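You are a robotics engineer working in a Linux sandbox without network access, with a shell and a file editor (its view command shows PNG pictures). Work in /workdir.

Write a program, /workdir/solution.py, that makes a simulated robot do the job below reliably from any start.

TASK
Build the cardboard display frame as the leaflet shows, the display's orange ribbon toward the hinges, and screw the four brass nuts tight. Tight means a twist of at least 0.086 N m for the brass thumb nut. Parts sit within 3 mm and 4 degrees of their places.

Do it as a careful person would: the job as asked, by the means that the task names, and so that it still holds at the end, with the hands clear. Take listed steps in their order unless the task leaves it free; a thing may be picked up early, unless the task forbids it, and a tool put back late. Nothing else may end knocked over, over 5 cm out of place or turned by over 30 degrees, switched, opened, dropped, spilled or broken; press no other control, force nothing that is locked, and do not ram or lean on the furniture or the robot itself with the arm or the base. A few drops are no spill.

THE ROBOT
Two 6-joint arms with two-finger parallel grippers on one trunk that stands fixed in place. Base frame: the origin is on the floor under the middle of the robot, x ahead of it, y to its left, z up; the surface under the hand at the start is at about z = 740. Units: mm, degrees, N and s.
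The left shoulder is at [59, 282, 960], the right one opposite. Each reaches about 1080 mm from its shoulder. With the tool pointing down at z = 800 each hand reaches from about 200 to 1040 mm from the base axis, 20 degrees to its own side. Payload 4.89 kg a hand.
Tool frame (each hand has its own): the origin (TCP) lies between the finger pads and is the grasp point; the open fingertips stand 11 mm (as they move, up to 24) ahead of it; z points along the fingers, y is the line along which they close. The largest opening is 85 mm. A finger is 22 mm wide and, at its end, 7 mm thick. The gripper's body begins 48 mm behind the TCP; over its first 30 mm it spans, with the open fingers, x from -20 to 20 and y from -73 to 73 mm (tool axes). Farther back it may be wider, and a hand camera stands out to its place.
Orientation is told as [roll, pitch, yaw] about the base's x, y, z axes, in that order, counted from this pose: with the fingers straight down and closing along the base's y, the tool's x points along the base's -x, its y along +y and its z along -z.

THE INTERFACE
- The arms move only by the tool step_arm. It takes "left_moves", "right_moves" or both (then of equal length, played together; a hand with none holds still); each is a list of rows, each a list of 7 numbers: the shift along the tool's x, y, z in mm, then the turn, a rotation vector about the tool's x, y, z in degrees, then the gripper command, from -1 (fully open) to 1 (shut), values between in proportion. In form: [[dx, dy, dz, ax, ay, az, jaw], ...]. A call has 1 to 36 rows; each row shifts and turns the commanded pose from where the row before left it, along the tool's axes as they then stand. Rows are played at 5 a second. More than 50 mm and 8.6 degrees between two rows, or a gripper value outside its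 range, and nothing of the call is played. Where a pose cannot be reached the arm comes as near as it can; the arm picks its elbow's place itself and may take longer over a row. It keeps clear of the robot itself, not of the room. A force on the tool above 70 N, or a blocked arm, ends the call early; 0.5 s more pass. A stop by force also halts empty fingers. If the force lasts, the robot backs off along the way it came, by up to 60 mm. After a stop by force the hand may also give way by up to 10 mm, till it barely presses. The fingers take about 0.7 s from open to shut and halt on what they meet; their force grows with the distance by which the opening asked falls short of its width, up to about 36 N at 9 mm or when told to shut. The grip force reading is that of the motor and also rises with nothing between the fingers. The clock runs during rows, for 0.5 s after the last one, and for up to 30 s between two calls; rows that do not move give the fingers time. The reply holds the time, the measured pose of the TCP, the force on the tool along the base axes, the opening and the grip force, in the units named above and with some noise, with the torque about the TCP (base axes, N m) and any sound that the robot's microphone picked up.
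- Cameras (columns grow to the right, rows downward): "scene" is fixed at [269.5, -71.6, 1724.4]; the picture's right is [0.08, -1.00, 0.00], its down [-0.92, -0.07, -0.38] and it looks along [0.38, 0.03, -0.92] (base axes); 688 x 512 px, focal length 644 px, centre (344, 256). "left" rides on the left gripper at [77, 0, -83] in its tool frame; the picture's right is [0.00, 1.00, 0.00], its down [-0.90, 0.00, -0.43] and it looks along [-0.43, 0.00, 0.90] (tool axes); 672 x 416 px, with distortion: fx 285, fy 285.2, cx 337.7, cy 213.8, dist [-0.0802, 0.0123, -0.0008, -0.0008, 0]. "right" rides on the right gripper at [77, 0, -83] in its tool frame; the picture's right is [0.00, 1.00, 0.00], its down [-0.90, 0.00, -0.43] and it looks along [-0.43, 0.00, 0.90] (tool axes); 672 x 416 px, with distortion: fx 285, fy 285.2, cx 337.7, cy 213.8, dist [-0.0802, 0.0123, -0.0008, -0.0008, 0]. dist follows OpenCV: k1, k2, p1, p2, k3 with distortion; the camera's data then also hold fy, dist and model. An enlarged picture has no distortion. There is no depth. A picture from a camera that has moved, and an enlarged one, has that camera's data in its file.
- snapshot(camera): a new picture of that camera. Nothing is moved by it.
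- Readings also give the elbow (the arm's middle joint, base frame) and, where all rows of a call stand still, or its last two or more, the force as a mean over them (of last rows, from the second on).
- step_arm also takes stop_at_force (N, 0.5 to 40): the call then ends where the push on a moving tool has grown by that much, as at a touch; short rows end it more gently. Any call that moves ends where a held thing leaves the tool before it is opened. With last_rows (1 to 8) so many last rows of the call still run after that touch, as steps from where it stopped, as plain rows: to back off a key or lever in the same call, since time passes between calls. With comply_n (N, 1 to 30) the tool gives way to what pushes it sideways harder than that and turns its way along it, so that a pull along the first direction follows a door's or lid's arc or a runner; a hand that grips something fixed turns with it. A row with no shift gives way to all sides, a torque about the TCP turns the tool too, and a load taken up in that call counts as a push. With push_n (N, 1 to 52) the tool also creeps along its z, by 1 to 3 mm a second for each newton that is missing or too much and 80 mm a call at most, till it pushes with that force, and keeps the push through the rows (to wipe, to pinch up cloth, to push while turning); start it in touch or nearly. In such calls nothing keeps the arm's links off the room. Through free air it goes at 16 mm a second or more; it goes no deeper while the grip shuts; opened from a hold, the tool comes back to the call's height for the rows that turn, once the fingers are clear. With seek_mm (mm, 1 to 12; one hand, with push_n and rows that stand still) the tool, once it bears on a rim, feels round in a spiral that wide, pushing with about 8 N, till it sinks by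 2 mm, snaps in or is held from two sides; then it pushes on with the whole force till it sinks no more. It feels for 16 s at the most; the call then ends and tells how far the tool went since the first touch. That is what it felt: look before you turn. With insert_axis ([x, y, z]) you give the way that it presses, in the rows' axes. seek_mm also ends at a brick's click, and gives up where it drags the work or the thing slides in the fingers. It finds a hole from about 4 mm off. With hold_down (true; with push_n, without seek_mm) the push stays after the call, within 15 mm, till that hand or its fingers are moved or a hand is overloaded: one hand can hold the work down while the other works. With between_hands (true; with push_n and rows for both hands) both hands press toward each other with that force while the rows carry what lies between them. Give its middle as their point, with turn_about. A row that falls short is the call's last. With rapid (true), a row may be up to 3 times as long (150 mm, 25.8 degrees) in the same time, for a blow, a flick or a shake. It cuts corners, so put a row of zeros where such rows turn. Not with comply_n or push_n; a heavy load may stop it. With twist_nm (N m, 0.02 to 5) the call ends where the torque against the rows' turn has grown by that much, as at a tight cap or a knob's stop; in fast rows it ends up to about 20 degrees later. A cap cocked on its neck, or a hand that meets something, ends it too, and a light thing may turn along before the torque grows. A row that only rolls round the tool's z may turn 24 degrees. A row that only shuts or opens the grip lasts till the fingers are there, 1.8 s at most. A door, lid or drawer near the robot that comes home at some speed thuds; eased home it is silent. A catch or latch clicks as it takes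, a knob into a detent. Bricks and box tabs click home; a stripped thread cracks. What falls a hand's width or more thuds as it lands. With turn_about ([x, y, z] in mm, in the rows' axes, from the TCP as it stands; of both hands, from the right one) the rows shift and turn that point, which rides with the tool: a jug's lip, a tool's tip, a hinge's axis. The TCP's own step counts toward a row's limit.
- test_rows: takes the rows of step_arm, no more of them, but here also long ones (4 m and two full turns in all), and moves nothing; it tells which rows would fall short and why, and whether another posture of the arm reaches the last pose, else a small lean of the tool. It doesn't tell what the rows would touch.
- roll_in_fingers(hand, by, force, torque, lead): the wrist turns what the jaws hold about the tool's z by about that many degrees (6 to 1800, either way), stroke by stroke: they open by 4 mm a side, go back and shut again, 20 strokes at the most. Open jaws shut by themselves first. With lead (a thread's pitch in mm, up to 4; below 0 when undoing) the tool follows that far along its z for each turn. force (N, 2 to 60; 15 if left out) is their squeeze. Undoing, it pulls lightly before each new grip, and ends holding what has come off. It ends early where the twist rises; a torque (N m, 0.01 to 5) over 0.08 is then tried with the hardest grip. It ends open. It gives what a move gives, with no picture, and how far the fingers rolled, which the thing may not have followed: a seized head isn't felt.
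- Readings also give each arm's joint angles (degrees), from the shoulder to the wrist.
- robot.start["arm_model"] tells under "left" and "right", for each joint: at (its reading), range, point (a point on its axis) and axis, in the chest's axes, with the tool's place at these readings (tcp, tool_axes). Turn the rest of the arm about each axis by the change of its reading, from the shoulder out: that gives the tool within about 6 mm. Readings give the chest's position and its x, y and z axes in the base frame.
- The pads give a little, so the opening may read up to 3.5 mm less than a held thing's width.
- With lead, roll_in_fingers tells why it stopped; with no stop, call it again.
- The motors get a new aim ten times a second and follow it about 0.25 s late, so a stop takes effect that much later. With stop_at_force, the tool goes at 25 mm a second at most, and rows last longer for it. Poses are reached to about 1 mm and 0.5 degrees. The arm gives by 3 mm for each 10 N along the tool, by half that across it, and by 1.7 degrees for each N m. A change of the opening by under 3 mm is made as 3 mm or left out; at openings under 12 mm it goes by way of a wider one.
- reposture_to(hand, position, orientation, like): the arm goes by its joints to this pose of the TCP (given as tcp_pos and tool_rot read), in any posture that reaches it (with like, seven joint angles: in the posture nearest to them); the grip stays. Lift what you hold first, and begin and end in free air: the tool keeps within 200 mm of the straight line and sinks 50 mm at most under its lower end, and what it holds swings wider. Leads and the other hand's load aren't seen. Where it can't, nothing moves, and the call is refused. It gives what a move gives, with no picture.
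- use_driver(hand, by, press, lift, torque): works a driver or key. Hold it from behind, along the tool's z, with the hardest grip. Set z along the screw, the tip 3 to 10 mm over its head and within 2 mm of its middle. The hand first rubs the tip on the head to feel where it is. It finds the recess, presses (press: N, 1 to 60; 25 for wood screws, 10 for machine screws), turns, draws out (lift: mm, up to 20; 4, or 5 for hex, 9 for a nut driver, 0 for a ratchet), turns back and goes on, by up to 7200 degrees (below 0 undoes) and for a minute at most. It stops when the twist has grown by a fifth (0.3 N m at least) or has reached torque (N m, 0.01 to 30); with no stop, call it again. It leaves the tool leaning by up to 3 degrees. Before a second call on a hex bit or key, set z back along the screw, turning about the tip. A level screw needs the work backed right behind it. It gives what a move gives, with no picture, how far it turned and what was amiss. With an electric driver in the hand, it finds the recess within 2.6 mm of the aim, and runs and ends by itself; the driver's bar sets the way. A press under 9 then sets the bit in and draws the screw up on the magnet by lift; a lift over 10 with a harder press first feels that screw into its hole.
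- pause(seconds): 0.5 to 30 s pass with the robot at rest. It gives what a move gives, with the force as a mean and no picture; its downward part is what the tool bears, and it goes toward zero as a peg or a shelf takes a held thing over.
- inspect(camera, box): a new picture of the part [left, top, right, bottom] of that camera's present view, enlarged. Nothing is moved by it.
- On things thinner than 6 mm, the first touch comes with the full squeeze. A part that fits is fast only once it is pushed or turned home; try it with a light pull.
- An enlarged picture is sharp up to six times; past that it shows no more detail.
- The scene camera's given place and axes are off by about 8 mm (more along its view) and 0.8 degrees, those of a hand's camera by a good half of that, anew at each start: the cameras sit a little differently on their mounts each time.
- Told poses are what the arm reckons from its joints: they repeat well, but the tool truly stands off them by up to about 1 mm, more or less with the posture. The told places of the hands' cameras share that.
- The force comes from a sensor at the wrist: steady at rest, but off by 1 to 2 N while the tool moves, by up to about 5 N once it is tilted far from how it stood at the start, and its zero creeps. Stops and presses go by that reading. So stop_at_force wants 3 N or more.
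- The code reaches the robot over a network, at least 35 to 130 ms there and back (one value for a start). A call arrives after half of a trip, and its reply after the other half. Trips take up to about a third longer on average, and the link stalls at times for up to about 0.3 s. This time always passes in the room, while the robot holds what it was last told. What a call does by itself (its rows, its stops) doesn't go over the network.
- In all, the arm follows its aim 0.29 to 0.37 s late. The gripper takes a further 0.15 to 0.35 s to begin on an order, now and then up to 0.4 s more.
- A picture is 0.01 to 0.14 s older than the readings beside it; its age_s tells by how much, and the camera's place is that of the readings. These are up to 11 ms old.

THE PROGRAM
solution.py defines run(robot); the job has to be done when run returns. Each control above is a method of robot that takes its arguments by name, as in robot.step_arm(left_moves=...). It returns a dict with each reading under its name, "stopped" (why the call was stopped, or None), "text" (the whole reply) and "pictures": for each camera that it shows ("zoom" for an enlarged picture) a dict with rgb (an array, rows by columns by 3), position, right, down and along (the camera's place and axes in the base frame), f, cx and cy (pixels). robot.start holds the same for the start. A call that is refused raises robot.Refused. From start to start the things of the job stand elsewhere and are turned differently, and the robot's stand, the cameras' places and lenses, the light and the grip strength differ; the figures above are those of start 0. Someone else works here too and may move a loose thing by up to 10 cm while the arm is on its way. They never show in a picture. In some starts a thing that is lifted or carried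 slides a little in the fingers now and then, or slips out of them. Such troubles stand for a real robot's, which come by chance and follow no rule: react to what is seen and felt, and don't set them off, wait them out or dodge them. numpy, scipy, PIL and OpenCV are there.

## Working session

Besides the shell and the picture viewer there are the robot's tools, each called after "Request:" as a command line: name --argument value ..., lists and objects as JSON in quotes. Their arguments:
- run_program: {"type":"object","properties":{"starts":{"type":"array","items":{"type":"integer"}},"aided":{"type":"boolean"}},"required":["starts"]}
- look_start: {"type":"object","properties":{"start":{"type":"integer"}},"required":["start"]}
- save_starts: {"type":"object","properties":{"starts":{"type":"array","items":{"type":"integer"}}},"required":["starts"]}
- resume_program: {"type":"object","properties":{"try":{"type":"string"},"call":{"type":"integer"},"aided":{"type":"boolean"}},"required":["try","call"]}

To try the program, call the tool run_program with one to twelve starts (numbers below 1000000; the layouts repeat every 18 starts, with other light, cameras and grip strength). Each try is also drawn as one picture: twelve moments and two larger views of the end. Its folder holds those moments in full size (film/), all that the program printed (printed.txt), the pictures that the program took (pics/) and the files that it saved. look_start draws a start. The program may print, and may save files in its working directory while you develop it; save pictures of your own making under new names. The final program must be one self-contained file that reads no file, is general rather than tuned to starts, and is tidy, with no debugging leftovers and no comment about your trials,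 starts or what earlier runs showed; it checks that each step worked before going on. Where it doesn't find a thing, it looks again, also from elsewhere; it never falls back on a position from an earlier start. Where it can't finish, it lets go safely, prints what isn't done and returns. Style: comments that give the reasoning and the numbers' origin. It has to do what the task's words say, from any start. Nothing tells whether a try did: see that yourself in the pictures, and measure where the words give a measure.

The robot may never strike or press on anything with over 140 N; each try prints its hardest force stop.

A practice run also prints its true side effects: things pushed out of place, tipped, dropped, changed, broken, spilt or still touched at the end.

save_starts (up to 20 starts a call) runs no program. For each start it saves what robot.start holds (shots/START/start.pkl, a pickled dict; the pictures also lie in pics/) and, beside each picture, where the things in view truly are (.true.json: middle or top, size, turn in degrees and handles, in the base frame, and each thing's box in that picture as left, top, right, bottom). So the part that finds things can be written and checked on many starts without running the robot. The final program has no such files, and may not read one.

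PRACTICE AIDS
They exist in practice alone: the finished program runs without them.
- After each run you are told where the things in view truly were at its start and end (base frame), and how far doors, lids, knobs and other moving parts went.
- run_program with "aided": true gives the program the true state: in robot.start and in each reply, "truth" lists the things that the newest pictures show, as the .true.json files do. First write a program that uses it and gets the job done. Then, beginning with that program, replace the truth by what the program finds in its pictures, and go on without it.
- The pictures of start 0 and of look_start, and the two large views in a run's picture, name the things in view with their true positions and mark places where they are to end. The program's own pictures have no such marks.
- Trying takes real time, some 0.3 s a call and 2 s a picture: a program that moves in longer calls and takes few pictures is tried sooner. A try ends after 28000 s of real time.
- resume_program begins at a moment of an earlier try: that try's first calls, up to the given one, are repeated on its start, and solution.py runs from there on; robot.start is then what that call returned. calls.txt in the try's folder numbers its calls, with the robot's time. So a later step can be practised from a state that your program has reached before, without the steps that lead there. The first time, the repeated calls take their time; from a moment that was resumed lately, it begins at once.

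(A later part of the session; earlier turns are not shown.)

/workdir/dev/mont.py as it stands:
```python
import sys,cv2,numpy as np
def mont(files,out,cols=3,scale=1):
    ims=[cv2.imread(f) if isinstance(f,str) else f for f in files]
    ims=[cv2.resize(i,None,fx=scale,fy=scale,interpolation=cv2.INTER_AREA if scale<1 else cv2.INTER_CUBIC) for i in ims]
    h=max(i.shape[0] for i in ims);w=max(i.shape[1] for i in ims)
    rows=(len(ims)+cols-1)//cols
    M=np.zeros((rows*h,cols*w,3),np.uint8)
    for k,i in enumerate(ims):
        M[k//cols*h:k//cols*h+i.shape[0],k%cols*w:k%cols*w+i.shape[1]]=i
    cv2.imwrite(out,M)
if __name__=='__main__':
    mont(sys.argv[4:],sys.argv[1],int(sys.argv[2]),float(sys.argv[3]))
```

```bash
cd /workdir; cat src/e_layers.py; sed -n 335,345p src/b_vision.py
```

```text
# ---------------------------------------------------------------- laying the sheets and the display

# A way to take a part somewhere: the arm, its tool's pose in the part's frame, the part's goal.
Carry = namedtuple("Carry", "arm grasp goal")


def overlap(part, frame, other, other_frame):
    """Whether two parts' outlines, seen from above, come within 3 mm of each other."""
    boxes = [(tuple(f[:2, 3]), tuple(2 * p.half + 3.0), yaw_of(f)) for p, f in ((part, frame), (other, other_frame))]
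    return cv2.rotatedRectangleIntersection(*boxes)[0] != cv2.INTERSECT_NONE


def corner_errors(part, frame, goal):
    """How far the part's corners lie from their places, in the goal's axes."""
    offset = inverse(goal) @ frame
    offset = offset @ flat_pose((0, 0, 0), wrap(yaw_of(offset), part.period) - yaw_of(offset))
    return carry(offset, part.corners) - part.corners


class Stacker:
    def __init__(self, bench):
        self.bench, self.room = bench, bench.room
        # Where parts were taken from; others can be set aside there.
        self.vacated = []
        # The arms and grip directions with which the present layer has been tried.
        self.tries = []

    def lay_all(self):
        for part, top in LAYERS:
            # None stands for a check that failed: the part may lie on the stack then, so no other is brought.
            in_place, self.tries = False, []
            for _ in range(10):
                if in_place is False:
                    self.bench.attempt(self.bring, part, top)
                in_place = self.bench.attempt(self.check, part, top)
                if in_place:
                    break
            else:
                return
            self.bench.level += 1

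    def plan(self, part, source, goals, arms):
        """Ways to carry the part, best first. The fingers close across its width, 8 mm down its
        sides, 7 on the display's 7.3 mm flange; over the stack they stay above the layer below.
        To gain reach or to miss something, the hand may lean, or take it 22 mm off its middle,
        toward the camera so that this end stays in view. What has failed counts as worse."""
        plate, depth = self.bench.plate, 7.0 if part is DISPLAY else 8.0
        if part is not DISPLAY and level_gap(source, plate) < 80.0:
            depth = np.clip(source[2, 3] - plate[2, 3] - self.bench.stack_top - 0.5, 3.0, depth)
        leans = (0, -8, 8, -16, 16, -24, 24) if depth > 5.0 else (0,)
        goals = [goal @ flat_pose((0, 0, 0), yaw) for goal in goals for yaw in np.arange(0.0, 360.0, part.period)]
        options = []
        for arm, flip, lean, shift in itertools.product(arms, (0, 180), leans, (0, 22)):
            axes = tool_axes(flip, lean)
            tip = -shift * heading(flip) - (depth - 11.0 * abs(np.sin(np.radians(lean)))) * UP
            grasp = pose(tip - finger_reach(2 * part.half[1]) * axes[:, 2], axes)
            for goal in goals:
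                ends = (source @ grasp, goal @ grasp)
                if all(self.room.allows(arm, raised(end, height)) for end in ends for height in (0.0, 50.0)):
                    cost = sum(arm.strain(end) + abs(arm.posture(end)[1]) / 50 for end in ends)
                    cost += 15.0 * sum(other is arm and ends[0][:3, 0] @ facing > 0.0 for other, facing in self.tries)
                    options.append((cost + abs(lean) + shift / 3 + gap(source, goal)[1] / 10, Carry(arm, grasp, goal)))
        return [way for _, way in sorted(options, key=lambda option: option[0])]

    def bring(self, part, top):
        bench = self.bench
        if bench.stale or not bench.loose[part]:
            bench.survey(part)
        others = [(other, frame) for other in (BEZEL, FRAME, SPACER) if other is not part for frame in bench.loose[other]]
        if not bench.loose[part]:
            print(f"The {part.name} is not to be seen; it may lie under another part.")
            unmoved = [item for item in others if all(level_gap(item[1], place) > 35.0 for place in self.vacated)]
            return self.set_aside(*unmoved[0]) if unmoved else None
        sources = sorted(bench.loose[part], key=lambda source: sum(overlap(part, source, *item) for item in others))
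        for other, frame in others:
            # Sheets rest higher than the display, so where they overlap it they lie on top.
            if part is DISPLAY and overlap(part, sources[0], other, frame):
                self.set_aside(other, frame)
        for source in sources:
            for way in self.plan(part, source, [raised(bench.plate, top)], bench.arms)[:1]:
                arm = bench.use(way.arm)
                blocked = STACK.shows_green(bench.measure_stack(arm), raised(bench.plate, bench.stack_top))
                goals = [raised(bench.plate, top)]
                frame, view = self.sight(arm, part, source, goals)
                if part is BEZEL or not (blocked or part.shows_green(view, frame)):
                    return self.place(arm, part, *self.pick(arm, part, frame, goals))
                print("The green bezel lies in the way.")
                bench.survey(BEZEL)
                return self.set_aside(BEZEL, bench.loose[BEZEL][0]) if bench.loose[BEZEL] else None
        raise Trouble(f"the {part.name} lies out of reach")

    def set_aside(self, part, source):
        bench = self.bench
        lying = [(other, frame) for other, frames in bench.loose.items() for frame in frames]
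        places = [place for place in self.vacated if not any(overlap(SPACER, place, *item) for item in lying)]
        ways = self.plan(part, source, places, bench.arms)
        if not ways:
            raise Trouble(f"there is no place within reach to set the {part.name} aside")
        arm = bench.use(ways[0].arm)
        held, goal = self.pick(arm, part, self.sight(arm, part, source, places)[0], places)
        arm.travel(raised(goal, 25.0) @ inverse(held), hang=8.0)
        arm.lower(raised(goal, -2.0) @ inverse(self.held_pose(arm, part, held)), 4.0)
        self.release(arm, part)
        bench.loose[part].append(goal)
        self.tries = []

    def sight(self, arm, part, guess, goals):
        """The pose of a loose part as the hand sees it from above, and that view."""
        arm.opening = FULL_OPEN
        ways = self.plan(part, guess, goals, [arm])
        yaw = yaw_of(guess @ ways[0].grasp) + 180.0 if ways else arm.bearing(guess[:3, 3])
        # From another side the lamp's glare lies elsewhere.
        for swing in (0.0, 110.0):
            arm.travel(self.room.viewpoint(arm, guess[:3, 3], 130.0, yaw + swing))
            view = arm.look(carry(guess, part.corners), 45.0)
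            for frame in part.sight(view, guess, 45.0):
                log("sighted", part.name, fmt(frame))  #D
                self.room.include(carry(frame, part.corners))
                return frame, view
        self.tries.append((arm, -heading(yaw)))
        raise Trouble(f"the {part.name} is no longer where it was seen")

    def pick(self, arm, part, frame, goals):
        """Takes up the part. Gives its pose in the tool's frame, and the goal that suits this grip."""
        bench, width = self.bench, 2 * part.half[1]
        arm.opening = min(FULL_OPEN, width + 14.0)
        tried, seen = [], frame
        for way in self.plan(part, frame, goals, [arm]):
            if any(abs(way.grasp[0, 3] - x) < 12.0 for x in tried):
                continue
            tried.append(way.grasp[0, 3])
            arm.travel(raised(seen @ way.grasp, 35.0))
            self.tries.append((arm, arm.aim[:3, 0]))
            seen = part.follow(arm.look(carry(seen, part.corners), 10.0), seen)
            if seen is None:
                raise Trouble(f"the {part.name} is no longer where it was seen")
            log("   over", arm.side, fmt(seen), "grasp", fmt(way.grasp))  #D
            arm.settle(raised(seen @ way.grasp, 25.0))
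            if arm.lower(seen @ way.grasp, 4.0):
                if carry(inverse(seen), fingertips(arm.tool, arm.opening))[:, 2].min() > -2.2:
                    arm.rise(30.0)
                    continue
                # The tips stand on something low enough; as they close they reach out further.
                arm.rise(finger_reach(width) - finger_reach(arm.opening))
            # 4 mm under the width gives 18 N: firm, and far from crushing the card.
            if abs(arm.grip(width - 4.0) - width) > 2.5:
                raise Trouble(f"the fingers closed to {arm.read('grip_width')} mm, not on the {part.name}")
            arm.way_back, held = arm.tool, inverse(arm.tool) @ seen
            arm.rise(35.0)
            bench.loose[part] = [other for other in bench.loose[part] if level_gap(other, frame) > 46.0]
            if part is not DISPLAY and tilt_of(seen) < 2.0 and level_gap(seen, bench.plate) > 120.0:
                self.vacated.append(seen)
            return self.held_pose(arm, part, held), way.goal
        raise Trouble(f"the fingers find no free place on the {part.name}")

    @staticmethod
    def held_pose(arm, part, held, sharp=False):
        """Where the part lies in the hand now; it may have slid."""
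        view = arm.look(carry(arm.tool @ held, part.corners), 10.0)
        frame = part.follow(view, arm.tool_at(view) @ held, (8.0,) + part.reaches)
        if frame is None:
            raise Trouble(f"the {part.name} is not in the hand as it was")
        rough = frame  #D
        frame = arm.sharpen(part, frame) if sharp else frame
        log("   held", fmt(inverse(arm.tool_at(view)) @ frame), "w", arm.read("grip_width"), arm.read("grip_force"), "sharp-rough", (inverse(rough) @ frame)[:3, 3].round(2), rotvec_of((inverse(rough) @ frame)[:3, :3]).round(2))  #D
        return inverse(arm.tool_at(view)) @ frame

    def check_studs(self, arm, part, held, goal):
        """With the load in hand, stops just short, where the camera sees two studs past its end.
        Gives the goal as they show it."""
        plate = self.bench.plate
        over = arm.cleared(goal @ inverse(held), hang=8.0)
        eye = carry(inverse(plate), (over @ arm.mount @ arm.correction)[:3, 3])
        side = np.sign(plate[:3, 0] @ over[:3, 0])
        end = np.array([side * part.half[0], 0.0, (over @ held)[2, 3] - plate[2, 3]])
        hidden = side * (eye[0] + (end[0] - eye[0]) * (eye[2] - STUD_TOP) / (eye[2] - end[2]))
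        arm.travel(pose(-side * plate[:3, 0] * max(0.0, hidden + 7.0 - HOLES[0, 0])) @ over, hang=8.0)
        shift = self.bench.stud_shift(arm, HOLES[HOLES[:, 0] * side > 0])
        arm.move(over)
        return pose(shift) @ goal

    def place(self, arm, part, held, goal):
        bench = self.bench
        goal = self.check_studs(arm, part, held, goal)
        tips_z = bench.plate[2, 3] + STUD_TOP
        for retries in range(4, -1, -1):
            held = self.held_pose(arm, part, held, sharp=True)
            seated = goal @ inverse(held)
            # The fingertips stand below a sheet, so it is let go a little high and slides the rest.
            spare = fingertips(seated, arm.read("grip_width"))[:, 2].min() - bench.plate[2, 3] - bench.stack_top
            target = raised(seated, -1.0 if part is DISPLAY else max(0.0, 0.7 - spare))
            hover = raised(seated, 9.0 if part is DISPLAY else tips_z + 2.5 + part.thickness - goal[2, 3])
            if arm.lower(hover, 5.0):
                raise Trouble(f"the {part.name} met something above its place")
            arm.settle(hover)
            log("   hover", corner_errors(part, arm.tool @ held, goal)[:, :2].round(2).tolist())  #D
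            touched = arm.lower(arm.aim @ inverse(hover) @ target, 6.0)
            short = arm.tool[2, 3] - target[2, 3]
            entered = tips_z - (arm.tool @ held)[2, 3] + part.thickness
            log("   lowered: touched", touched, "short %.1f entered %.1f" % (short, entered), corner_errors(part, arm.tool @ held, goal)[:, :2].round(2).tolist())  #D
            down = not touched or short < 3.0
            if part is DISPLAY:
                # No stud guides it, and each landing errs anew by the arm's 1 mm steps.
                done = down and np.abs(corner_errors(part, arm.tool @ held, goal)[:, :2]).max() < 0.85 - 0.1 * retries
            else:
                # A sheet that binds with the studs already in its holes frees itself when let go.
                done = down or entered > (5.0 if retries > 2 else 1.5)
            if done:
                return self.release(arm, part)
            arm.rise(hover[2, 3] + 2.0 - arm.aim[2, 3])
        raise Trouble(f"the {part.name} does not go down into its place")

    @staticmethod
    def release(arm, part):
        arm.way_back = None
        arm.grip(min(FULL_OPEN, 2 * part.half[1] + 12.0))
        arm.rise(25.0)

    def check(self, part, top):
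        """Tells whether the part lies in its place. A sheet that hangs on the studs is pressed
        home; a part that lies on the stack in any other way is taken up and laid again."""
        bench = self.bench
        arm, pressed = bench.use(bench.active), False
        for _ in range(5):
            for end in (0, 1, -1):
                view = bench.view_stack(arm, end)
                frame = next(part.sight(view, raised(bench.plate, top), 70.0), None)
                if frame is not None:
                    frame = arm.sharpen(part, frame)
                    break
            # The layer below may be of the same kind; it lies a whole sheet lower.
            if frame is None or ((part, round(top - 3.6, 1)) in LAYERS and frame[2, 3] < bench.plate[2, 3] + top - 1.8):
                log("check: absent", part.name)  #D
                return False
            down = corner_errors(part, frame, raised(bench.plate, top))[:, 2].max() < (2.5 if pressed else 1.8)
            if down and not bench.fit_plate(arm, view, bench.level + 1):
                raise Trouble("the stack does not show where and as it should")
            goal = raised(bench.plate, top)
            offset = np.abs(corner_errors(part, frame, goal)[:, :2]).max()
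            log("check", part.name, corner_errors(part, frame, goal).round(2).tolist(), down)  #D
            # The frames' windows leave the display 1.2 mm all round.
            if down and offset < (0.9 if part is DISPLAY else 1.5):
                return True
            pressed = not (pressed or down or part is DISPLAY or offset > 3.0)
            if pressed:
                self.press(arm, frame, goal)
            else:
                print(f"The {part.name} lies amiss on the stack.")
                self.place(arm, part, *self.pick(arm, part, frame, [goal]))
        raise Trouble(f"the {part.name} does not stay in its place")

    def press(self, arm, frame, goal):
        """Shut fingers press lightly on each end bar, between the studs; the higher end first."""
        arm.opening = 0.0
        for spot in sorted(carry(frame, [[-69.5, 0.0, 0.0], [69.5, 0.0, 0.0]]), key=lambda point: -point[2]):
            bearing = arm.bearing(spot)
            axes = tool_axes(bearing + wrap(yaw_of(goal) + 90.0 - bearing, 180.0))
            tool = pose([*spot[:2], goal[2, 3] + finger_reach(0.0)], axes)
            arm.travel(arm.cleared(tool))
            arm.lower(raised(tool, -2.0), 7.0)
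            arm.rise(20.0)

        for height in (0.0, 14.0, -12.0):
            plan = Plan([view], guess[:3, 3] + height * UP, radius + 85.0, 1.5)
            for match, slant in itertools.product(self.matches(plan, 3), ((0, 0), (0, 10), (0, -10), (16, 0), (-16, 0))):
                frame, share = self.confirm([view], match @ nudge([0, 0, 0, *slant, 0]), (8.0, 6.0) + self.reaches)
                if share and level_gap(frame, guess) < radius:
                    yield frame


def sheet(name, colour, window):
    """The long outer edges carry a 1 mm strip of flutes, so they serve the rough fit alone."""
    outline = rectangle_edges(77.0, 40.0, True)
```

```bash
cd /workdir; cat src/f_nuts.py
```

```text
# ---------------------------------------------------------------- the nuts

NUT_OPENING, NUT_SQUEEZE = 27.0, 11.0
# Leans at which camera and knuckles stay clear of the table.
LEANS = np.arange(-25.0, 51.0, 5.0)
# A stroke uses nearly the whole range of the last joint, in rows of 24 degrees.
STROKE_ROWS = 13
STROKE_ADVANCE = NUT_PITCH * STROKE_ROWS * 24.0 / 360.0
SEATED = LAYERS[-1][1] - NUT_BOTTOM
# Well over the 0.086 N m asked, for the sensor's error; under the 0.2 at which the pads slip.
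FINAL_TWIST = 0.14


def nut_depth(axis_z):
    """How far a nut reaches below its middle, for this upward part of its axis."""
    slant = np.sqrt(1.0 - np.minimum(axis_z ** 2, 1.0))
    return np.maximum(NUT_TOP * np.abs(axis_z) + 7.6 * slant, -NUT_BOTTOM * axis_z + 5.2 * slant)


def keeps(reference, level_weight, height_weight):
    """Conditions for a fit from one view: the nut stays near this place, and keeps this axis."""
    def conditions(frame):
        shift = (frame[:3, 3] - reference[:3, 3]) * [level_weight, level_weight, height_weight]
        return np.concatenate([shift, 0.15 * np.degrees(frame[:3, 2] - reference[:3, 2])])
    return conditions


class Ground:
    """How far each place around a nut is from anything but bare table."""

    def __init__(self, views, nut, table_z):
        plans = [Plan([view], np.array([*nut[:2, 3], table_z + 2.0]), 160.0, 2.0) for view in views]
        self.points = plans[0].points
        # Fingers and shadows move between the views; what lies on the table does not.
        clutter = np.all([plan.clutter() for plan in plans], axis=0)
        clutter &= np.linalg.norm(self.points[..., :2] - nut[:2, 3], axis=-1) > 10.0
        clutter = ndimage.binary_opening(clutter, np.ones((2, 2)))
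        self.room = 2.0 * ndimage.distance_transform_edt(np.pad(~clutter, 1))[1:-1, 1:-1]

    def crowding(self, point, yaw):
        """How much stands where the open fingers would come down."""
        feet = carry(flat_pose(point, yaw), grid_points((-11, -4, 4, 11), (-20, -15, -10, 10, 15, 20)))
        index = np.rint((feet - self.points[0, 0])[:, :2] / 2.0).astype(int)
        return np.maximum(0.0, 4.0 - self.room[index[:, 0], index[:, 1]]).mean()

    def free_places(self, near):
        """Bare places with room for the fingers, the roomy and near ones first."""
        points, room = self.points[::4, ::4].reshape(-1, 3), self.room[::4, ::4].ravel()
        score = np.minimum(room, 40.0) - 0.08 * np.linalg.norm(points - near, axis=1)
        return [points[index] for index in np.argsort(-score) if room[index] > 20.0]


class Fastener:
    def __init__(self, bench):
        self.bench, self.room = bench, bench.room
        self.spots, self.misses = [], []
        self.begun, self.tight = set(), set()

    def fasten_all(self):
        """All four nuts are begun before any is tightened. The frame lies loose on the table,
        so for the tightening one hand holds it down while the other turns."""
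        bench = self.bench
        for _ in range(40):
            if len(self.begun) < len(HOLES) and bench.attempt(self.next_nut) is False:
                break
        left, right = bench.arms
        right_end = 1 if bench.plate[1, 0] < 0 else -1
        for worker, holder, end in ((right, left, right_end), (left, right, -right_end)):
            for _ in range(4):
                studs = [k for k in sorted(self.begun - self.tight) if HOLES[k, 0] * end > 0]
                if studs:
                    bench.attempt(self.tighten_end, worker, holder, end, studs)

    def stud(self, k, height):
        return carry(self.bench.plate, HOLES[k] + height * UP)

    def find_spots(self):
        """Places off the finished studs that may be nuts. Each failure at a place counts against
        it, and twice if nothing like a nut showed there; the search goes on till a likely place is found."""
        bench, self.spots = self.bench, []
        for views in bench.overviews():
            seen = bench.renew_plate(views, bench.table_plan(views, 2.0))
            taken = [carry(plate, HOLES[k] + SEATED * UP) for k in self.begun for plate in (seen, bench.plate)]
            self.spots += [spot for spot in NUT.spots(bench.table_plan(views, 1.0))
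                           if all(np.linalg.norm(np.cross(unit(spot - views[0].eye), spot - nut)) > 16.0 for nut in taken)
                           and np.linalg.norm(spot - seen[:3, 3]) < 450.0 and self.missed(spot) < 6]
            self.spots.sort(key=self.missed)
            log("spots", [s[:2].round().tolist() for s in self.spots])  #D
            if self.spots and self.missed(self.spots[0]) < 2:
                break
        bench.stale = False

    def missed(self, spot):
        return sum(np.linalg.norm(spot - miss) < 15.0 for miss in self.misses)

    def next_nut(self):
        """Takes one nut a step further: onto a stud, or first upright and within easy reach.
        Gives False when there is none left to be found."""
        bench = self.bench
        if bench.stale or not self.spots or self.missed(self.spots[0]):
            self.find_spots()
        if not self.spots:
            return False
        spot = self.spots.pop(0)
        arm = bench.use(min(bench.arms, key=lambda arm: arm.strain(pose(spot + 60.0 * UP, TOOL_DOWN)) - arm.outward * spot[1] / 100))
        bench.measure_stack(arm)
        swing = 17.0 * self.missed(spot)
        self.misses += [spot, spot]
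        middle, wides, nears = self.sight(arm, spot, swing)
        self.misses.pop()
        nut, share = NUT.find_pose(nears, middle)
        log("nut", arm.side, fmt(nut), "share %.2f" % share, middle.round(1))  #D
        if share < 0.45:
            raise Trouble("what seemed to be a nut does not show as one from close by")
        self.room.include(nut[:3, 3] + NUT_RADIUS * heading(np.arange(0.0, 360.0, 45.0)))
        for k in range(len(HOLES)):
            if level_gap(pose(self.stud(k, 0.0)), nut) < 3.0 and self.on_stud(arm, k, nut[:3, 3]) is not None:
                return True
        ground = Ground(wides, nut, bench.table_z)
        held, lean = self.pick(arm, nut, self.grips(arm, nut, ground))
        self.misses.pop()
        free = [k for k in range(len(HOLES)) if k not in self.begun and self.room.allows(arm, self.turning_pose(arm, self.stud(k, 70.0)))]
        # For turning, it must lie along the tool's axis with half its knurl between the pads.
        if free and tilt_of(held) > 174.0 and abs(held[0, 3]) < 2.5 and held[2, 3] < finger_reach(2 * NUT_RADIUS) + 0.5:
            self.begin(arm, held, max(free, key=lambda k: -arm.outward * self.stud(k, 0.0)[1]))
        else:
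            self.lay_anew(arm, ground, held, lean)
        return True

    def sight(self, arm, spot, swing):
        """Looks from two sides, which tells a nut from a drawing of one. Gives its place and the wide
        and near views. swing turns both viewpoints round it, for a new look after a failure."""
        arm.opening = FULL_OPEN
        wides, nears, points = [], [], []
        for side in (-50.0, 50.0):
            arm.travel(self.room.viewpoint(arm, spot, 105.0, arm.bearing(spot) + swing + side))
            wides.append(arm.look([spot], 110.0))
            seen = NUT.spots(Plan(wides[-1:], spot, 60.0, 1.0))
            spot = min(seen, key=lambda point, spot=spot: np.linalg.norm(point - spot), default=None)
            if spot is None:
                raise Trouble("no nut lies where one seemed to be")
            points.append(spot)
            nears.append(arm.look([spot], 22.0))
        middle, miss = crossing([view.eye for view in wides], points)
        log("   crossing", middle.round(1), "miss %.1f" % miss)  #D
        if miss > 4.0 or not 1.0 < middle[2] - self.bench.table_z < 50.0:
            raise Trouble("no nut lies where one seemed to be")
        return middle, wides, nears

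    def grips(self, arm, nut, ground):
        """Grips across the knurl, best first: the tool's pose, and the lean at which to set the nut
        down again. A change of lean between taking and setting down tips the nut by as much."""
        middle, axis = nut[:3, 3], nut[:3, 2]
        standing = abs(axis[2]) > 0.97
        support = middle[2] - nut_depth(axis[2])
        # On the peg strip, 8 mm high, the fingertips stay above the pegs' 6 mm.
        floor = support + (6.8 if 5.0 < support - self.bench.table_z < 11.0 else 0.8)
        azimuth = np.degrees(np.arctan2(axis[1], axis[0]))
        along_knurl = np.linspace(-NUT_TOP, NUT_TOP, 10)
        options = []
        sines, cosines = np.sin(np.radians(LEANS)), np.cos(np.radians(LEANS))
        for yaw, aside in itertools.product(np.arange(0.0, 360.0, 15.0) if standing else (azimuth, azimuth + 180.0), (0, -3, 3, -6, 6)):
            crowding = ground.crowding(middle + aside * heading(yaw), yaw)
            tipped = np.degrees(np.arctan2(axis @ heading(yaw), axis[2]))
            for lean, sin, cos in zip(LEANS, sines, cosines):
                depth = min(3.5 if standing else 5.0, (middle[2] - floor - 11.0 * abs(sin) - aside * sin) / cos)
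                covered = (depth + along_knurl * np.cos(np.radians(tipped - lean)) > 0.0).sum()
                if covered < 5:
                    continue
                left = np.radians(np.abs(wrap(tipped + LEANS - lean)))
                fall = np.maximum(0.0, depth * cosines + 11.0 * np.abs(sines) + aside * sines - nut_depth(np.cos(left)))
                costs = np.degrees(left) + 1.5 * fall + 0.1 * np.abs(LEANS)
                axes = tool_axes(yaw, lean)
                tool = pose(middle - axes @ [aside, 0.0, finger_reach(2 * NUT_RADIUS) - depth], axes)
                cost = costs.min() - covered + 0.1 * abs(lean) + 0.3 * abs(aside) + 15.0 * crowding
                # An upright nut that is taken straight and centred needs no setting down.
                cost -= 10.0 * (axis[2] > 0.97 and lean == aside == 0)
                options.append((cost + abs(wrap(yaw - arm.bearing(middle) - 40.0)) / 100, tool, LEANS[costs.argmin()]))
        chosen = []
        for _, tool, lean in sorted(options, key=lambda option: option[0]):
            distinct = all(abs(tool[:3, 1] @ other[:3, 1]) < 0.8 for other, _ in chosen)
            if distinct and self.room.allows(arm, tool) and self.room.allows(arm, raised(tool, 40.0)):
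                chosen.append((tool, lean))
        return chosen

    def pick(self, arm, nut, grips):
        """Takes up the nut with the first grip that finds room. Gives the nut's pose in the tool's
        frame and that grip's lean for setting down."""
        for tool, lean in grips:
            arm.opening = NUT_OPENING
            arm.travel(raised(tool, 25.0))
            seen, share = fit([arm.look([nut[:3, 3]], 20.0)], NUT, nut, conditions=keeps(nut, 0.0, 3.0))
            log("   over nut", fmt(seen), "share %.2f" % share, "tool", fmt(tool), "put lean", lean)  #D
            if share < 0.45 or gap(seen, nut)[0] > 4.0:
                raise Trouble("the nut is no longer where it was seen")
            tool = pose(seen[:3, 3] - nut[:3, 3]) @ tool
            arm.settle(raised(tool, 18.0))
            if arm.lower(tool, 4.0):
                # On something as low as the peg strip the tips still reach 3 mm down the knurl.
                if arm.tool[2, 3] > tool[2, 3] + 1.8 and fingertips(arm.tool, NUT_OPENING)[:, 2].max() > seen[2, 3] + 1.5:
                    arm.rise(25.0)
                    continue
                arm.rise(0.8)
            # 5 mm under the knurl's width gives about 18 N.
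            if not 13.5 < arm.grip(NUT_SQUEEZE) < 17.0:
                raise Trouble(f"the fingers closed to {arm.read('grip_width')} mm, not on the nut")
            arm.way_back, held = arm.tool, inverse(arm.tool) @ seen
            held[1, 3] = 0.0
            arm.rise(30.0)
            return self.held_pose(arm, held), lean
        raise Trouble("the fingers find no way to the nut")

    @staticmethod
    def held_pose(arm, held):
        """Where the nut lies in the hand now. One view tells its distance poorly, so it is taken
        to lie as deep between the pads as it did, as far as the picture allows."""
        view = arm.look([carry(arm.tool, held[:3, 3])], 20.0)
        expected = arm.tool_at(view) @ held
        frame, share = fit([view], NUT, expected, (4.0,) + NUT.reaches, keeps(expected, 0.0, 2.0))
        free = fit([view], NUT, frame)[0]  #D
        log("   nut held", fmt(inverse(arm.tool_at(view)) @ frame), "share %.2f" % share, "was", held[:3, 3].round(2), "free", fmt(inverse(arm.tool_at(view)) @ free), "w", arm.read("grip_width"), arm.read("grip_force"))  #D
        if share < 0.45:
            raise Trouble("the nut is not in the hand as it was")
        return inverse(arm.tool_at(view)) @ frame

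    def lay_anew(self, arm, ground, held, lean):
        """Sets the nut down on bare table near the plate, from where it is taken again."""
        bench = self.bench
        for place in ground.free_places(bench.plate[:3, 3])[:150]:
            if min(other.strain(pose(place + 60.0 * UP, TOOL_DOWN)) for other in bench.arms) > 0.0:
                continue
            for swing in sorted(range(-150, 151, 30), key=abs):
                axes = tool_axes(yaw_of(arm.aim) + 180.0 + swing, lean)
                tool = pose(place - axes @ held[:3, 3], axes)
                lowest = min(fingertips(tool, 2 * NUT_RADIUS)[:, 2].min(), place[2] - nut_depth((tool @ held)[2, 2]))
                tool = raised(tool, bench.table_z - lowest)
                if self.room.allows(arm, tool) and self.room.allows(arm, raised(tool, 55.0)):
                    log("   lay anew", fmt(tool), "nut", fmt(tool @ held))  #D
                    arm.travel(raised(tool, 20.0), hang=6.0)
                    arm.lower(raised(tool, -3.0), 3.5)
                    arm.way_back = None
                    arm.grip(NUT_OPENING + 6.0)
                    arm.rise(30.0)
                    self.spots.insert(0, place + 8.0 * UP)
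                    return
        raise Trouble("there is no free place to set the nut down")

    @staticmethod
    def turning_pose(arm, point):
        """Fingers down, the last joint wound back for a whole stroke."""
        return pose(point, tool_axes(arm.bearing(point) + 12.0 * STROKE_ROWS))

    def begin(self, arm, held, k):
        """Sets the nut on the stud, whose tip enters it by 3 mm, and gives it two strokes."""
        over = self.turning_pose(arm, self.stud(k, STUD_TOP - NUT_BOTTOM))
        # From 22 mm up the camera sees the stud past the nut.
        arm.travel(raised(over @ pose(-held[:3, 3]), 22.0), hang=6.0)
        over = pose(self.bench.stud_shift(arm, HOLES[k:k + 1])) @ over
        for _ in range(4):
            held = self.held_pose(arm, held)
            if (over @ held)[2, 2] < np.cos(np.radians(6.0)):
                raise Trouble("the nut lies aslant in the fingers")
            touching = over @ pose(-held[:3, 3])
            arm.settle(raised(touching, 4.0))
            touched = arm.lower(raised(arm.aim, -11.0), 4.0)
            sunk = touching[2, 3] - arm.tool[2, 3]
            log("   on stud", k, "touched", touched, "sunk %.2f" % sunk, (arm.tool[:2, 3] - touching[:2, 3]).round(2), arm.read("wrist_force"))  #D
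            if not touched:
                raise Trouble("the nut met no stud")
            if sunk > 1.5:
                break
            # It stood on the tip, which tells how deep it really lies between the pads.
            held[2, 3] -= sunk
            arm.rise(7.0)
        else:
            raise Trouble("the nut does not go onto the stud")
        arm.way_back = None
        self.wind(arm, 2, held[:3, 3])
        left_at = carry(arm.tool, held[:3, 3])
        arm.rise(25.0)
        if self.on_stud(arm, k, left_at) is None:
            raise Trouble("the nut does not sit on its stud")

    @staticmethod
    def wind(arm, strokes, centre=(0.0, 0.0, 0.0)):
        """Turns the nut clockwise, stroke by stroke, following its thread down, until it resists.
        centre is the nut's place in the tool's frame. Ends open; tells whether it resisted."""
        start, angles = arm.aim @ pose(centre), 24.0 * np.arange(STROKE_ROWS + 1)
        for stroke in range(strokes):
            depths = stroke * STROKE_ADVANCE + NUT_PITCH * angles / 360.0
            if stroke:
                # The way back starts from where the hand truly is, so that errors do not add up.
                arm.aim = arm.tool
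                if arm.play([start @ nudge([0, 0, depths[0], 0, 0, angle]) @ inverse(pose(centre)) for angle in angles[::-1]]):
                    raise Trouble(f"the open hand was stopped beside the nut ({arm.reply['stopped']})")
            if arm.opening != NUT_SQUEEZE and not 13.5 < arm.grip(NUT_SQUEEZE) < 17.5:
                raise Trouble(f"the fingers closed to {arm.read('grip_width')} mm, not on the nut")
            forward = [start @ nudge([0, 0, depth, 0, 0, angle]) @ inverse(pose(centre)) for depth, angle in zip(depths, angles)]
            # Running down takes up to 0.05 N m.
            stopped = arm.play(forward, twist_nm=0.09)
            log("   stroke", stroke, arm.tool[:3, 3].round(1), arm.read("wrist_force"), arm.read("wrist_torque"), arm.read("grip_width"))  #D
            arm.grip(NUT_OPENING)
            if stopped:
                return True
        return False

    def on_stud(self, arm, k, middle):
        """The pose of the nut that stands upright on this stud, or None. Notes which it was.
        middle is where to expect it, as the hand drags the loose frame a little."""
        arm.opening = max(arm.opening, NUT_OPENING + 16.0)
        arm.travel(self.room.viewpoint(arm, middle, 65.0, yaw_of(arm.aim) + 180.0))
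        nut, share = fit([arm.look([middle], 20.0)], NUT, pose(middle), (4.0,) + NUT.reaches, keeps(pose(middle), 1.0, 0.3))
        log("   nut on stud", k, fmt(inverse(self.bench.plate @ pose(HOLES[k])) @ nut), "share %.2f" % share, "off expected", (nut[:3, 3] - middle).round(2))  #D
        if share < 0.5 or level_gap(nut, pose(middle)) > 3.5 or tilt_of(nut) > 7.0:
            self.begun.discard(k)
            return None
        self.begun.add(k)
        return nut

    def hold_frame(self, arm, end):
        """Shut fingertips press with 10 N on the bezel's end bar, between two studs. The hand leans
        45 degrees outward, which leaves the other one room to turn."""
        plate = self.bench.plate
        arm.opening = 0.0
        for swing, (yaw, roll) in itertools.product((0, -25, 25, -50, 50), ((90, 45), (-90, -45))):
            axes = tool_axes(yaw_of(plate) + 90.0 * (1 + end) + swing + yaw, 0.0, roll)
            tool = pose(carry(plate, [64.0 * end, 0.0, 0.0]) - finger_reach(0.0) * axes[:, 2], axes)
            tool = raised(tool, plate[2, 3] + self.bench.stack_top - fingertips(tool, 0.0)[:, 2].min())
            if self.room.allows(arm, raised(tool, 8.0)) and self.room.allows(arm, raised(tool, 35.0)):
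                arm.travel(arm.cleared(tool))
                touched = arm.lower(raised(tool, -9.0), 4.0)
                log("holder", arm.side, touched, fmt(arm.tool), "vs", fmt(tool))  #D
                if not touched or abs(arm.tool[2, 3] - tool[2, 3]) > 6.0:
                    raise Trouble("the holding hand does not find the bezel's top")
                arm.play([arm.aim] * 5, push_n=10.0, hold_down=True, insert_axis=(-axes[2]).round(4).tolist())
                return
        raise Trouble(f"the {arm.side} hand cannot reach the frame to hold it")

    def tighten_end(self, worker, holder, end, studs):
        bench = self.bench
        if bench.stale:
            views = next(bench.overviews())
            bench.renew_plate(views, bench.table_plan(views, 2.0))
            bench.stale = False
        bench.measure_stack(bench.use(worker), end)
        self.hold_frame(holder, -end)
        for k in studs:
            self.tighten(worker, k, end)
        bench.park(worker)
        holder.rise(30.0)

    def tighten(self, arm, k, end):
        """Runs the nut down and twists it tight. It counts as tight when the wrist has felt the
        twist and the picture shows the nut down on the bezel; one just begun stands 3.5 mm higher."""
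        twisted = False
        for _ in range(4):
            self.bench.measure_stack(arm, end)
            nut = self.on_stud(arm, k, self.stud(k, SEATED + 1.5))
            if nut is None:
                raise Trouble("a nut is missing from its stud")
            if twisted and nut[2, 3] < self.stud(k, SEATED + 1.8)[2]:
                self.tight.add(k)
                return
            # The fingertips end 1 mm above the knurl's lower rim.
            tool = self.turning_pose(arm, nut[:3, 3] + (finger_reach(2 * NUT_RADIUS) - 3.5) * UP)
            arm.opening = NUT_OPENING
            arm.travel(raised(tool, 15.0))
            if arm.lower(tool, 4.0):
                raise Trouble("the fingers met something beside the nut")
            arm.settle(tool)
            twisted = self.wind(arm, 7)
            if twisted:
                # From the last joint's middle, with the hardest grip.
                arm.move(pose(arm.aim[:3, 3], tool_axes(arm.bearing(nut[:3, 3]) + 60.0)))
                stopped = arm.call("roll_in_fingers", hand=arm.side, by=360.0, force=36.0, torque=FINAL_TWIST, lead=NUT_PITCH)
                log("   final", [l for l in arm.reply["text"].split("\n") if l.startswith(("fingers", "strokes", "stopped"))])  #D
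                arm.aim, twisted = arm.tool, "torque asked" in (stopped or "")
                arm.grip(NUT_OPENING)
            arm.rise(25.0)
        raise Trouble("a nut does not come tight")


def run(robot):
    robot = robot if type(robot).__name__ == "Replay" else Recorder(robot)  #D
    bench = Bench(robot)
    fastener = Fastener(bench)
    if all(any(bench.attempt(bench.calibrate, arm) for _ in range(4)) for arm in bench.arms):
        Stacker(bench).lay_all()
    if bench.level == len(LAYERS):
        __import__("pickle").dump(dict(start={k: v for k, v in robot.start.items() if k != "pictures"}, pics={c: {k: v for k, v in p.items() if k != "rgb"} for c, p in robot.start["pictures"].items()}, corr=[a.correction for a in bench.arms], plate=bench.plate, ground=bench.room.ground, t=CLOCK[0]), open("state.pkl", "wb"))  #D
        fastener.fasten_all()
    for arm in bench.arms:
        bench.attempt(bench.park, arm)
    undone = [f"lay the {part.name}" for part, _ in LAYERS[bench.level:]]
    if len(fastener.tight) < len(HOLES):
        undone.append(f"screw {len(HOLES) - len(fastener.tight)} of the nuts tight")
    log("end")  #D
    print("Not done: " + ", ".join(undone) + "." if undone else "The frame is built and its four nuts are tight.")
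```

```bash
cd /workdir; cat dev/dbg.py; ls runs/036_start221/pics | head -20; ls runs/036_start221/film; cat runs/036_start221/printed.txt | head -30
```

```text
import sys,json,pickle,time,glob,os
sys.path.insert(0,'/workdir/dev')
from mont import mont
for _f in sorted(glob.glob('/workdir/src/[a-z]_*.py')): exec(compile(open(_f).read(),_f,'exec'))
np.set_printoptions(suppress=True,linewidth=200)
def pic(run,n):
    f=glob.glob(f'/workdir/runs/{run}/pics/{n:03d}_*.json')
    f=[x for x in f if 'true' not in x][0]
    P=json.load(open(f));P['rgb']=cv2.imread(f[:-4]+'png')[...,::-1];return P
def fmt(T): return '%s yaw %.2f tilt %.2f'%(T[:3,3].round(2),yaw_of(T),tilt_of(T))
def draw(v,part=None,frame=None,reach=1.2,s=1.5,gain=1.0):
    im=cv2.resize(np.clip(v.rgb[...,::-1]*gain,0,255).astype(np.uint8),None,fx=s,fy=s,interpolation=cv2.INTER_CUBIC)
    if part is not None:
        e=part.edges(v,frame,reach)
        dots(im,v.project(carry(frame,e.points)),(255,0,0),s)
        dots(im,e.pixels,(0,255,255),s)
    return im
def dots(im,px,col,s,r=1.2):
    for p in np.reshape(px,(-1,2)):
        if np.all(np.abs(p)<5000): cv2.circle(im,tuple(np.rint(((p+.5)*s-.5)*16).astype(int).tolist()),int(r*16),col,-1,cv2.LINE_AA,4)
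def load(run):
    d=glob.glob(f'/workdir/runs/{run}')[0];J=json.load(open(d+'/log.json'))
    fs=sorted(f for f in glob.glob(d+'/pics/*.json') if 'true' not in f and not os.path.basename(f).startswith('000'))
    assert len(fs)==len(J['log']),(len(fs),len(J['log']))
    for e,f in zip(J['log'],fs):
        P=json.load(open(f));P['rgb']=cv2.imread(f[:-4]+'png')[...,::-1];e['pic']=P;e['file']=f
        if 'frame' in e: e['frame']=np.array(e['frame'])
    return J
DATA=[18,19,20,21,23,27,28,29,30,32,33,35]
CORR={int(k):nudge(np.array(v)) for k,v in json.load(open('/workdir/dev/corr.json')).items()}
def shot(run,k):
    """k-th enlarged picture of a run (the number in the log), from 1"""
    d=glob.glob(f'/workdir/runs/{run}')[0]
    fs=sorted((f for f in glob.glob(d+'/pics/*_zoom.json')),key=lambda f:int(os.path.basename(f).split('_')[0]))
    f=fs[k-1];P=json.load(open(f));P['rgb']=cv2.imread(f[:-4]+'png')[...,::-1];P['file']=f
    if os.path.exists(d+'/poses.txt'):
        for l in open(d+'/poses.txt'):
            w=l.split()
            if int(w[0])==k: P['position']=[float(x) for x in w[1:]]
    return P
class Fake:
    Refused=Exception
    def __init__(s,run):
        S=pickle.load(open(glob.glob(f'/workdir/runs/{run}')[0]+'/state.pkl','rb'));s.S=S
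        s.start=dict(S['start']);s.start['pictures']={c:dict(p,rgb=np.zeros((512,688,3) if c=='scene' else (416,672,3),np.uint8)) for c,p in S['pics'].items()}
def arms_of(run):
    r=Fake(run);A=[Arm(r,'left'),Arm(r,'right')]
    for a,c in zip(A,r.S['corr']): a.correction=c
    return A
import re
def corr(run,side):
    for l in open(glob.glob(f'/workdir/runs/{run}')[0]+'/log.txt'):
        if 'calibrated '+side in l:
            m=re.findall(r'\[([^\]]*)\]',l); c=nudge(np.array([float(x) for x in (m[0]+' '+m[1]).split()]))
    return c
000_left.json
000_left.png
000_right.json
000_right.png
000_scene.json
000_scene.png
003_zoom.json
003_zoom.png
004_zoom.json
004_zoom.png
005_zoom.json
005_zoom.png
006_zoom.json
006_zoom.png
007_zoom.json
007_zoom.png
008_zoom.json
008_zoom.png
009_zoom.json
009_zoom.png
00_0s.png
01_51s.png
02_95s.png
03_158s.png
04_255s.png
05_366s.png
06_566s.png
07_737s.png
08_907s.png
09_1122s.png
10_1321s.png
11_1579s.png
The frame is built and its four nuts are tight.
```

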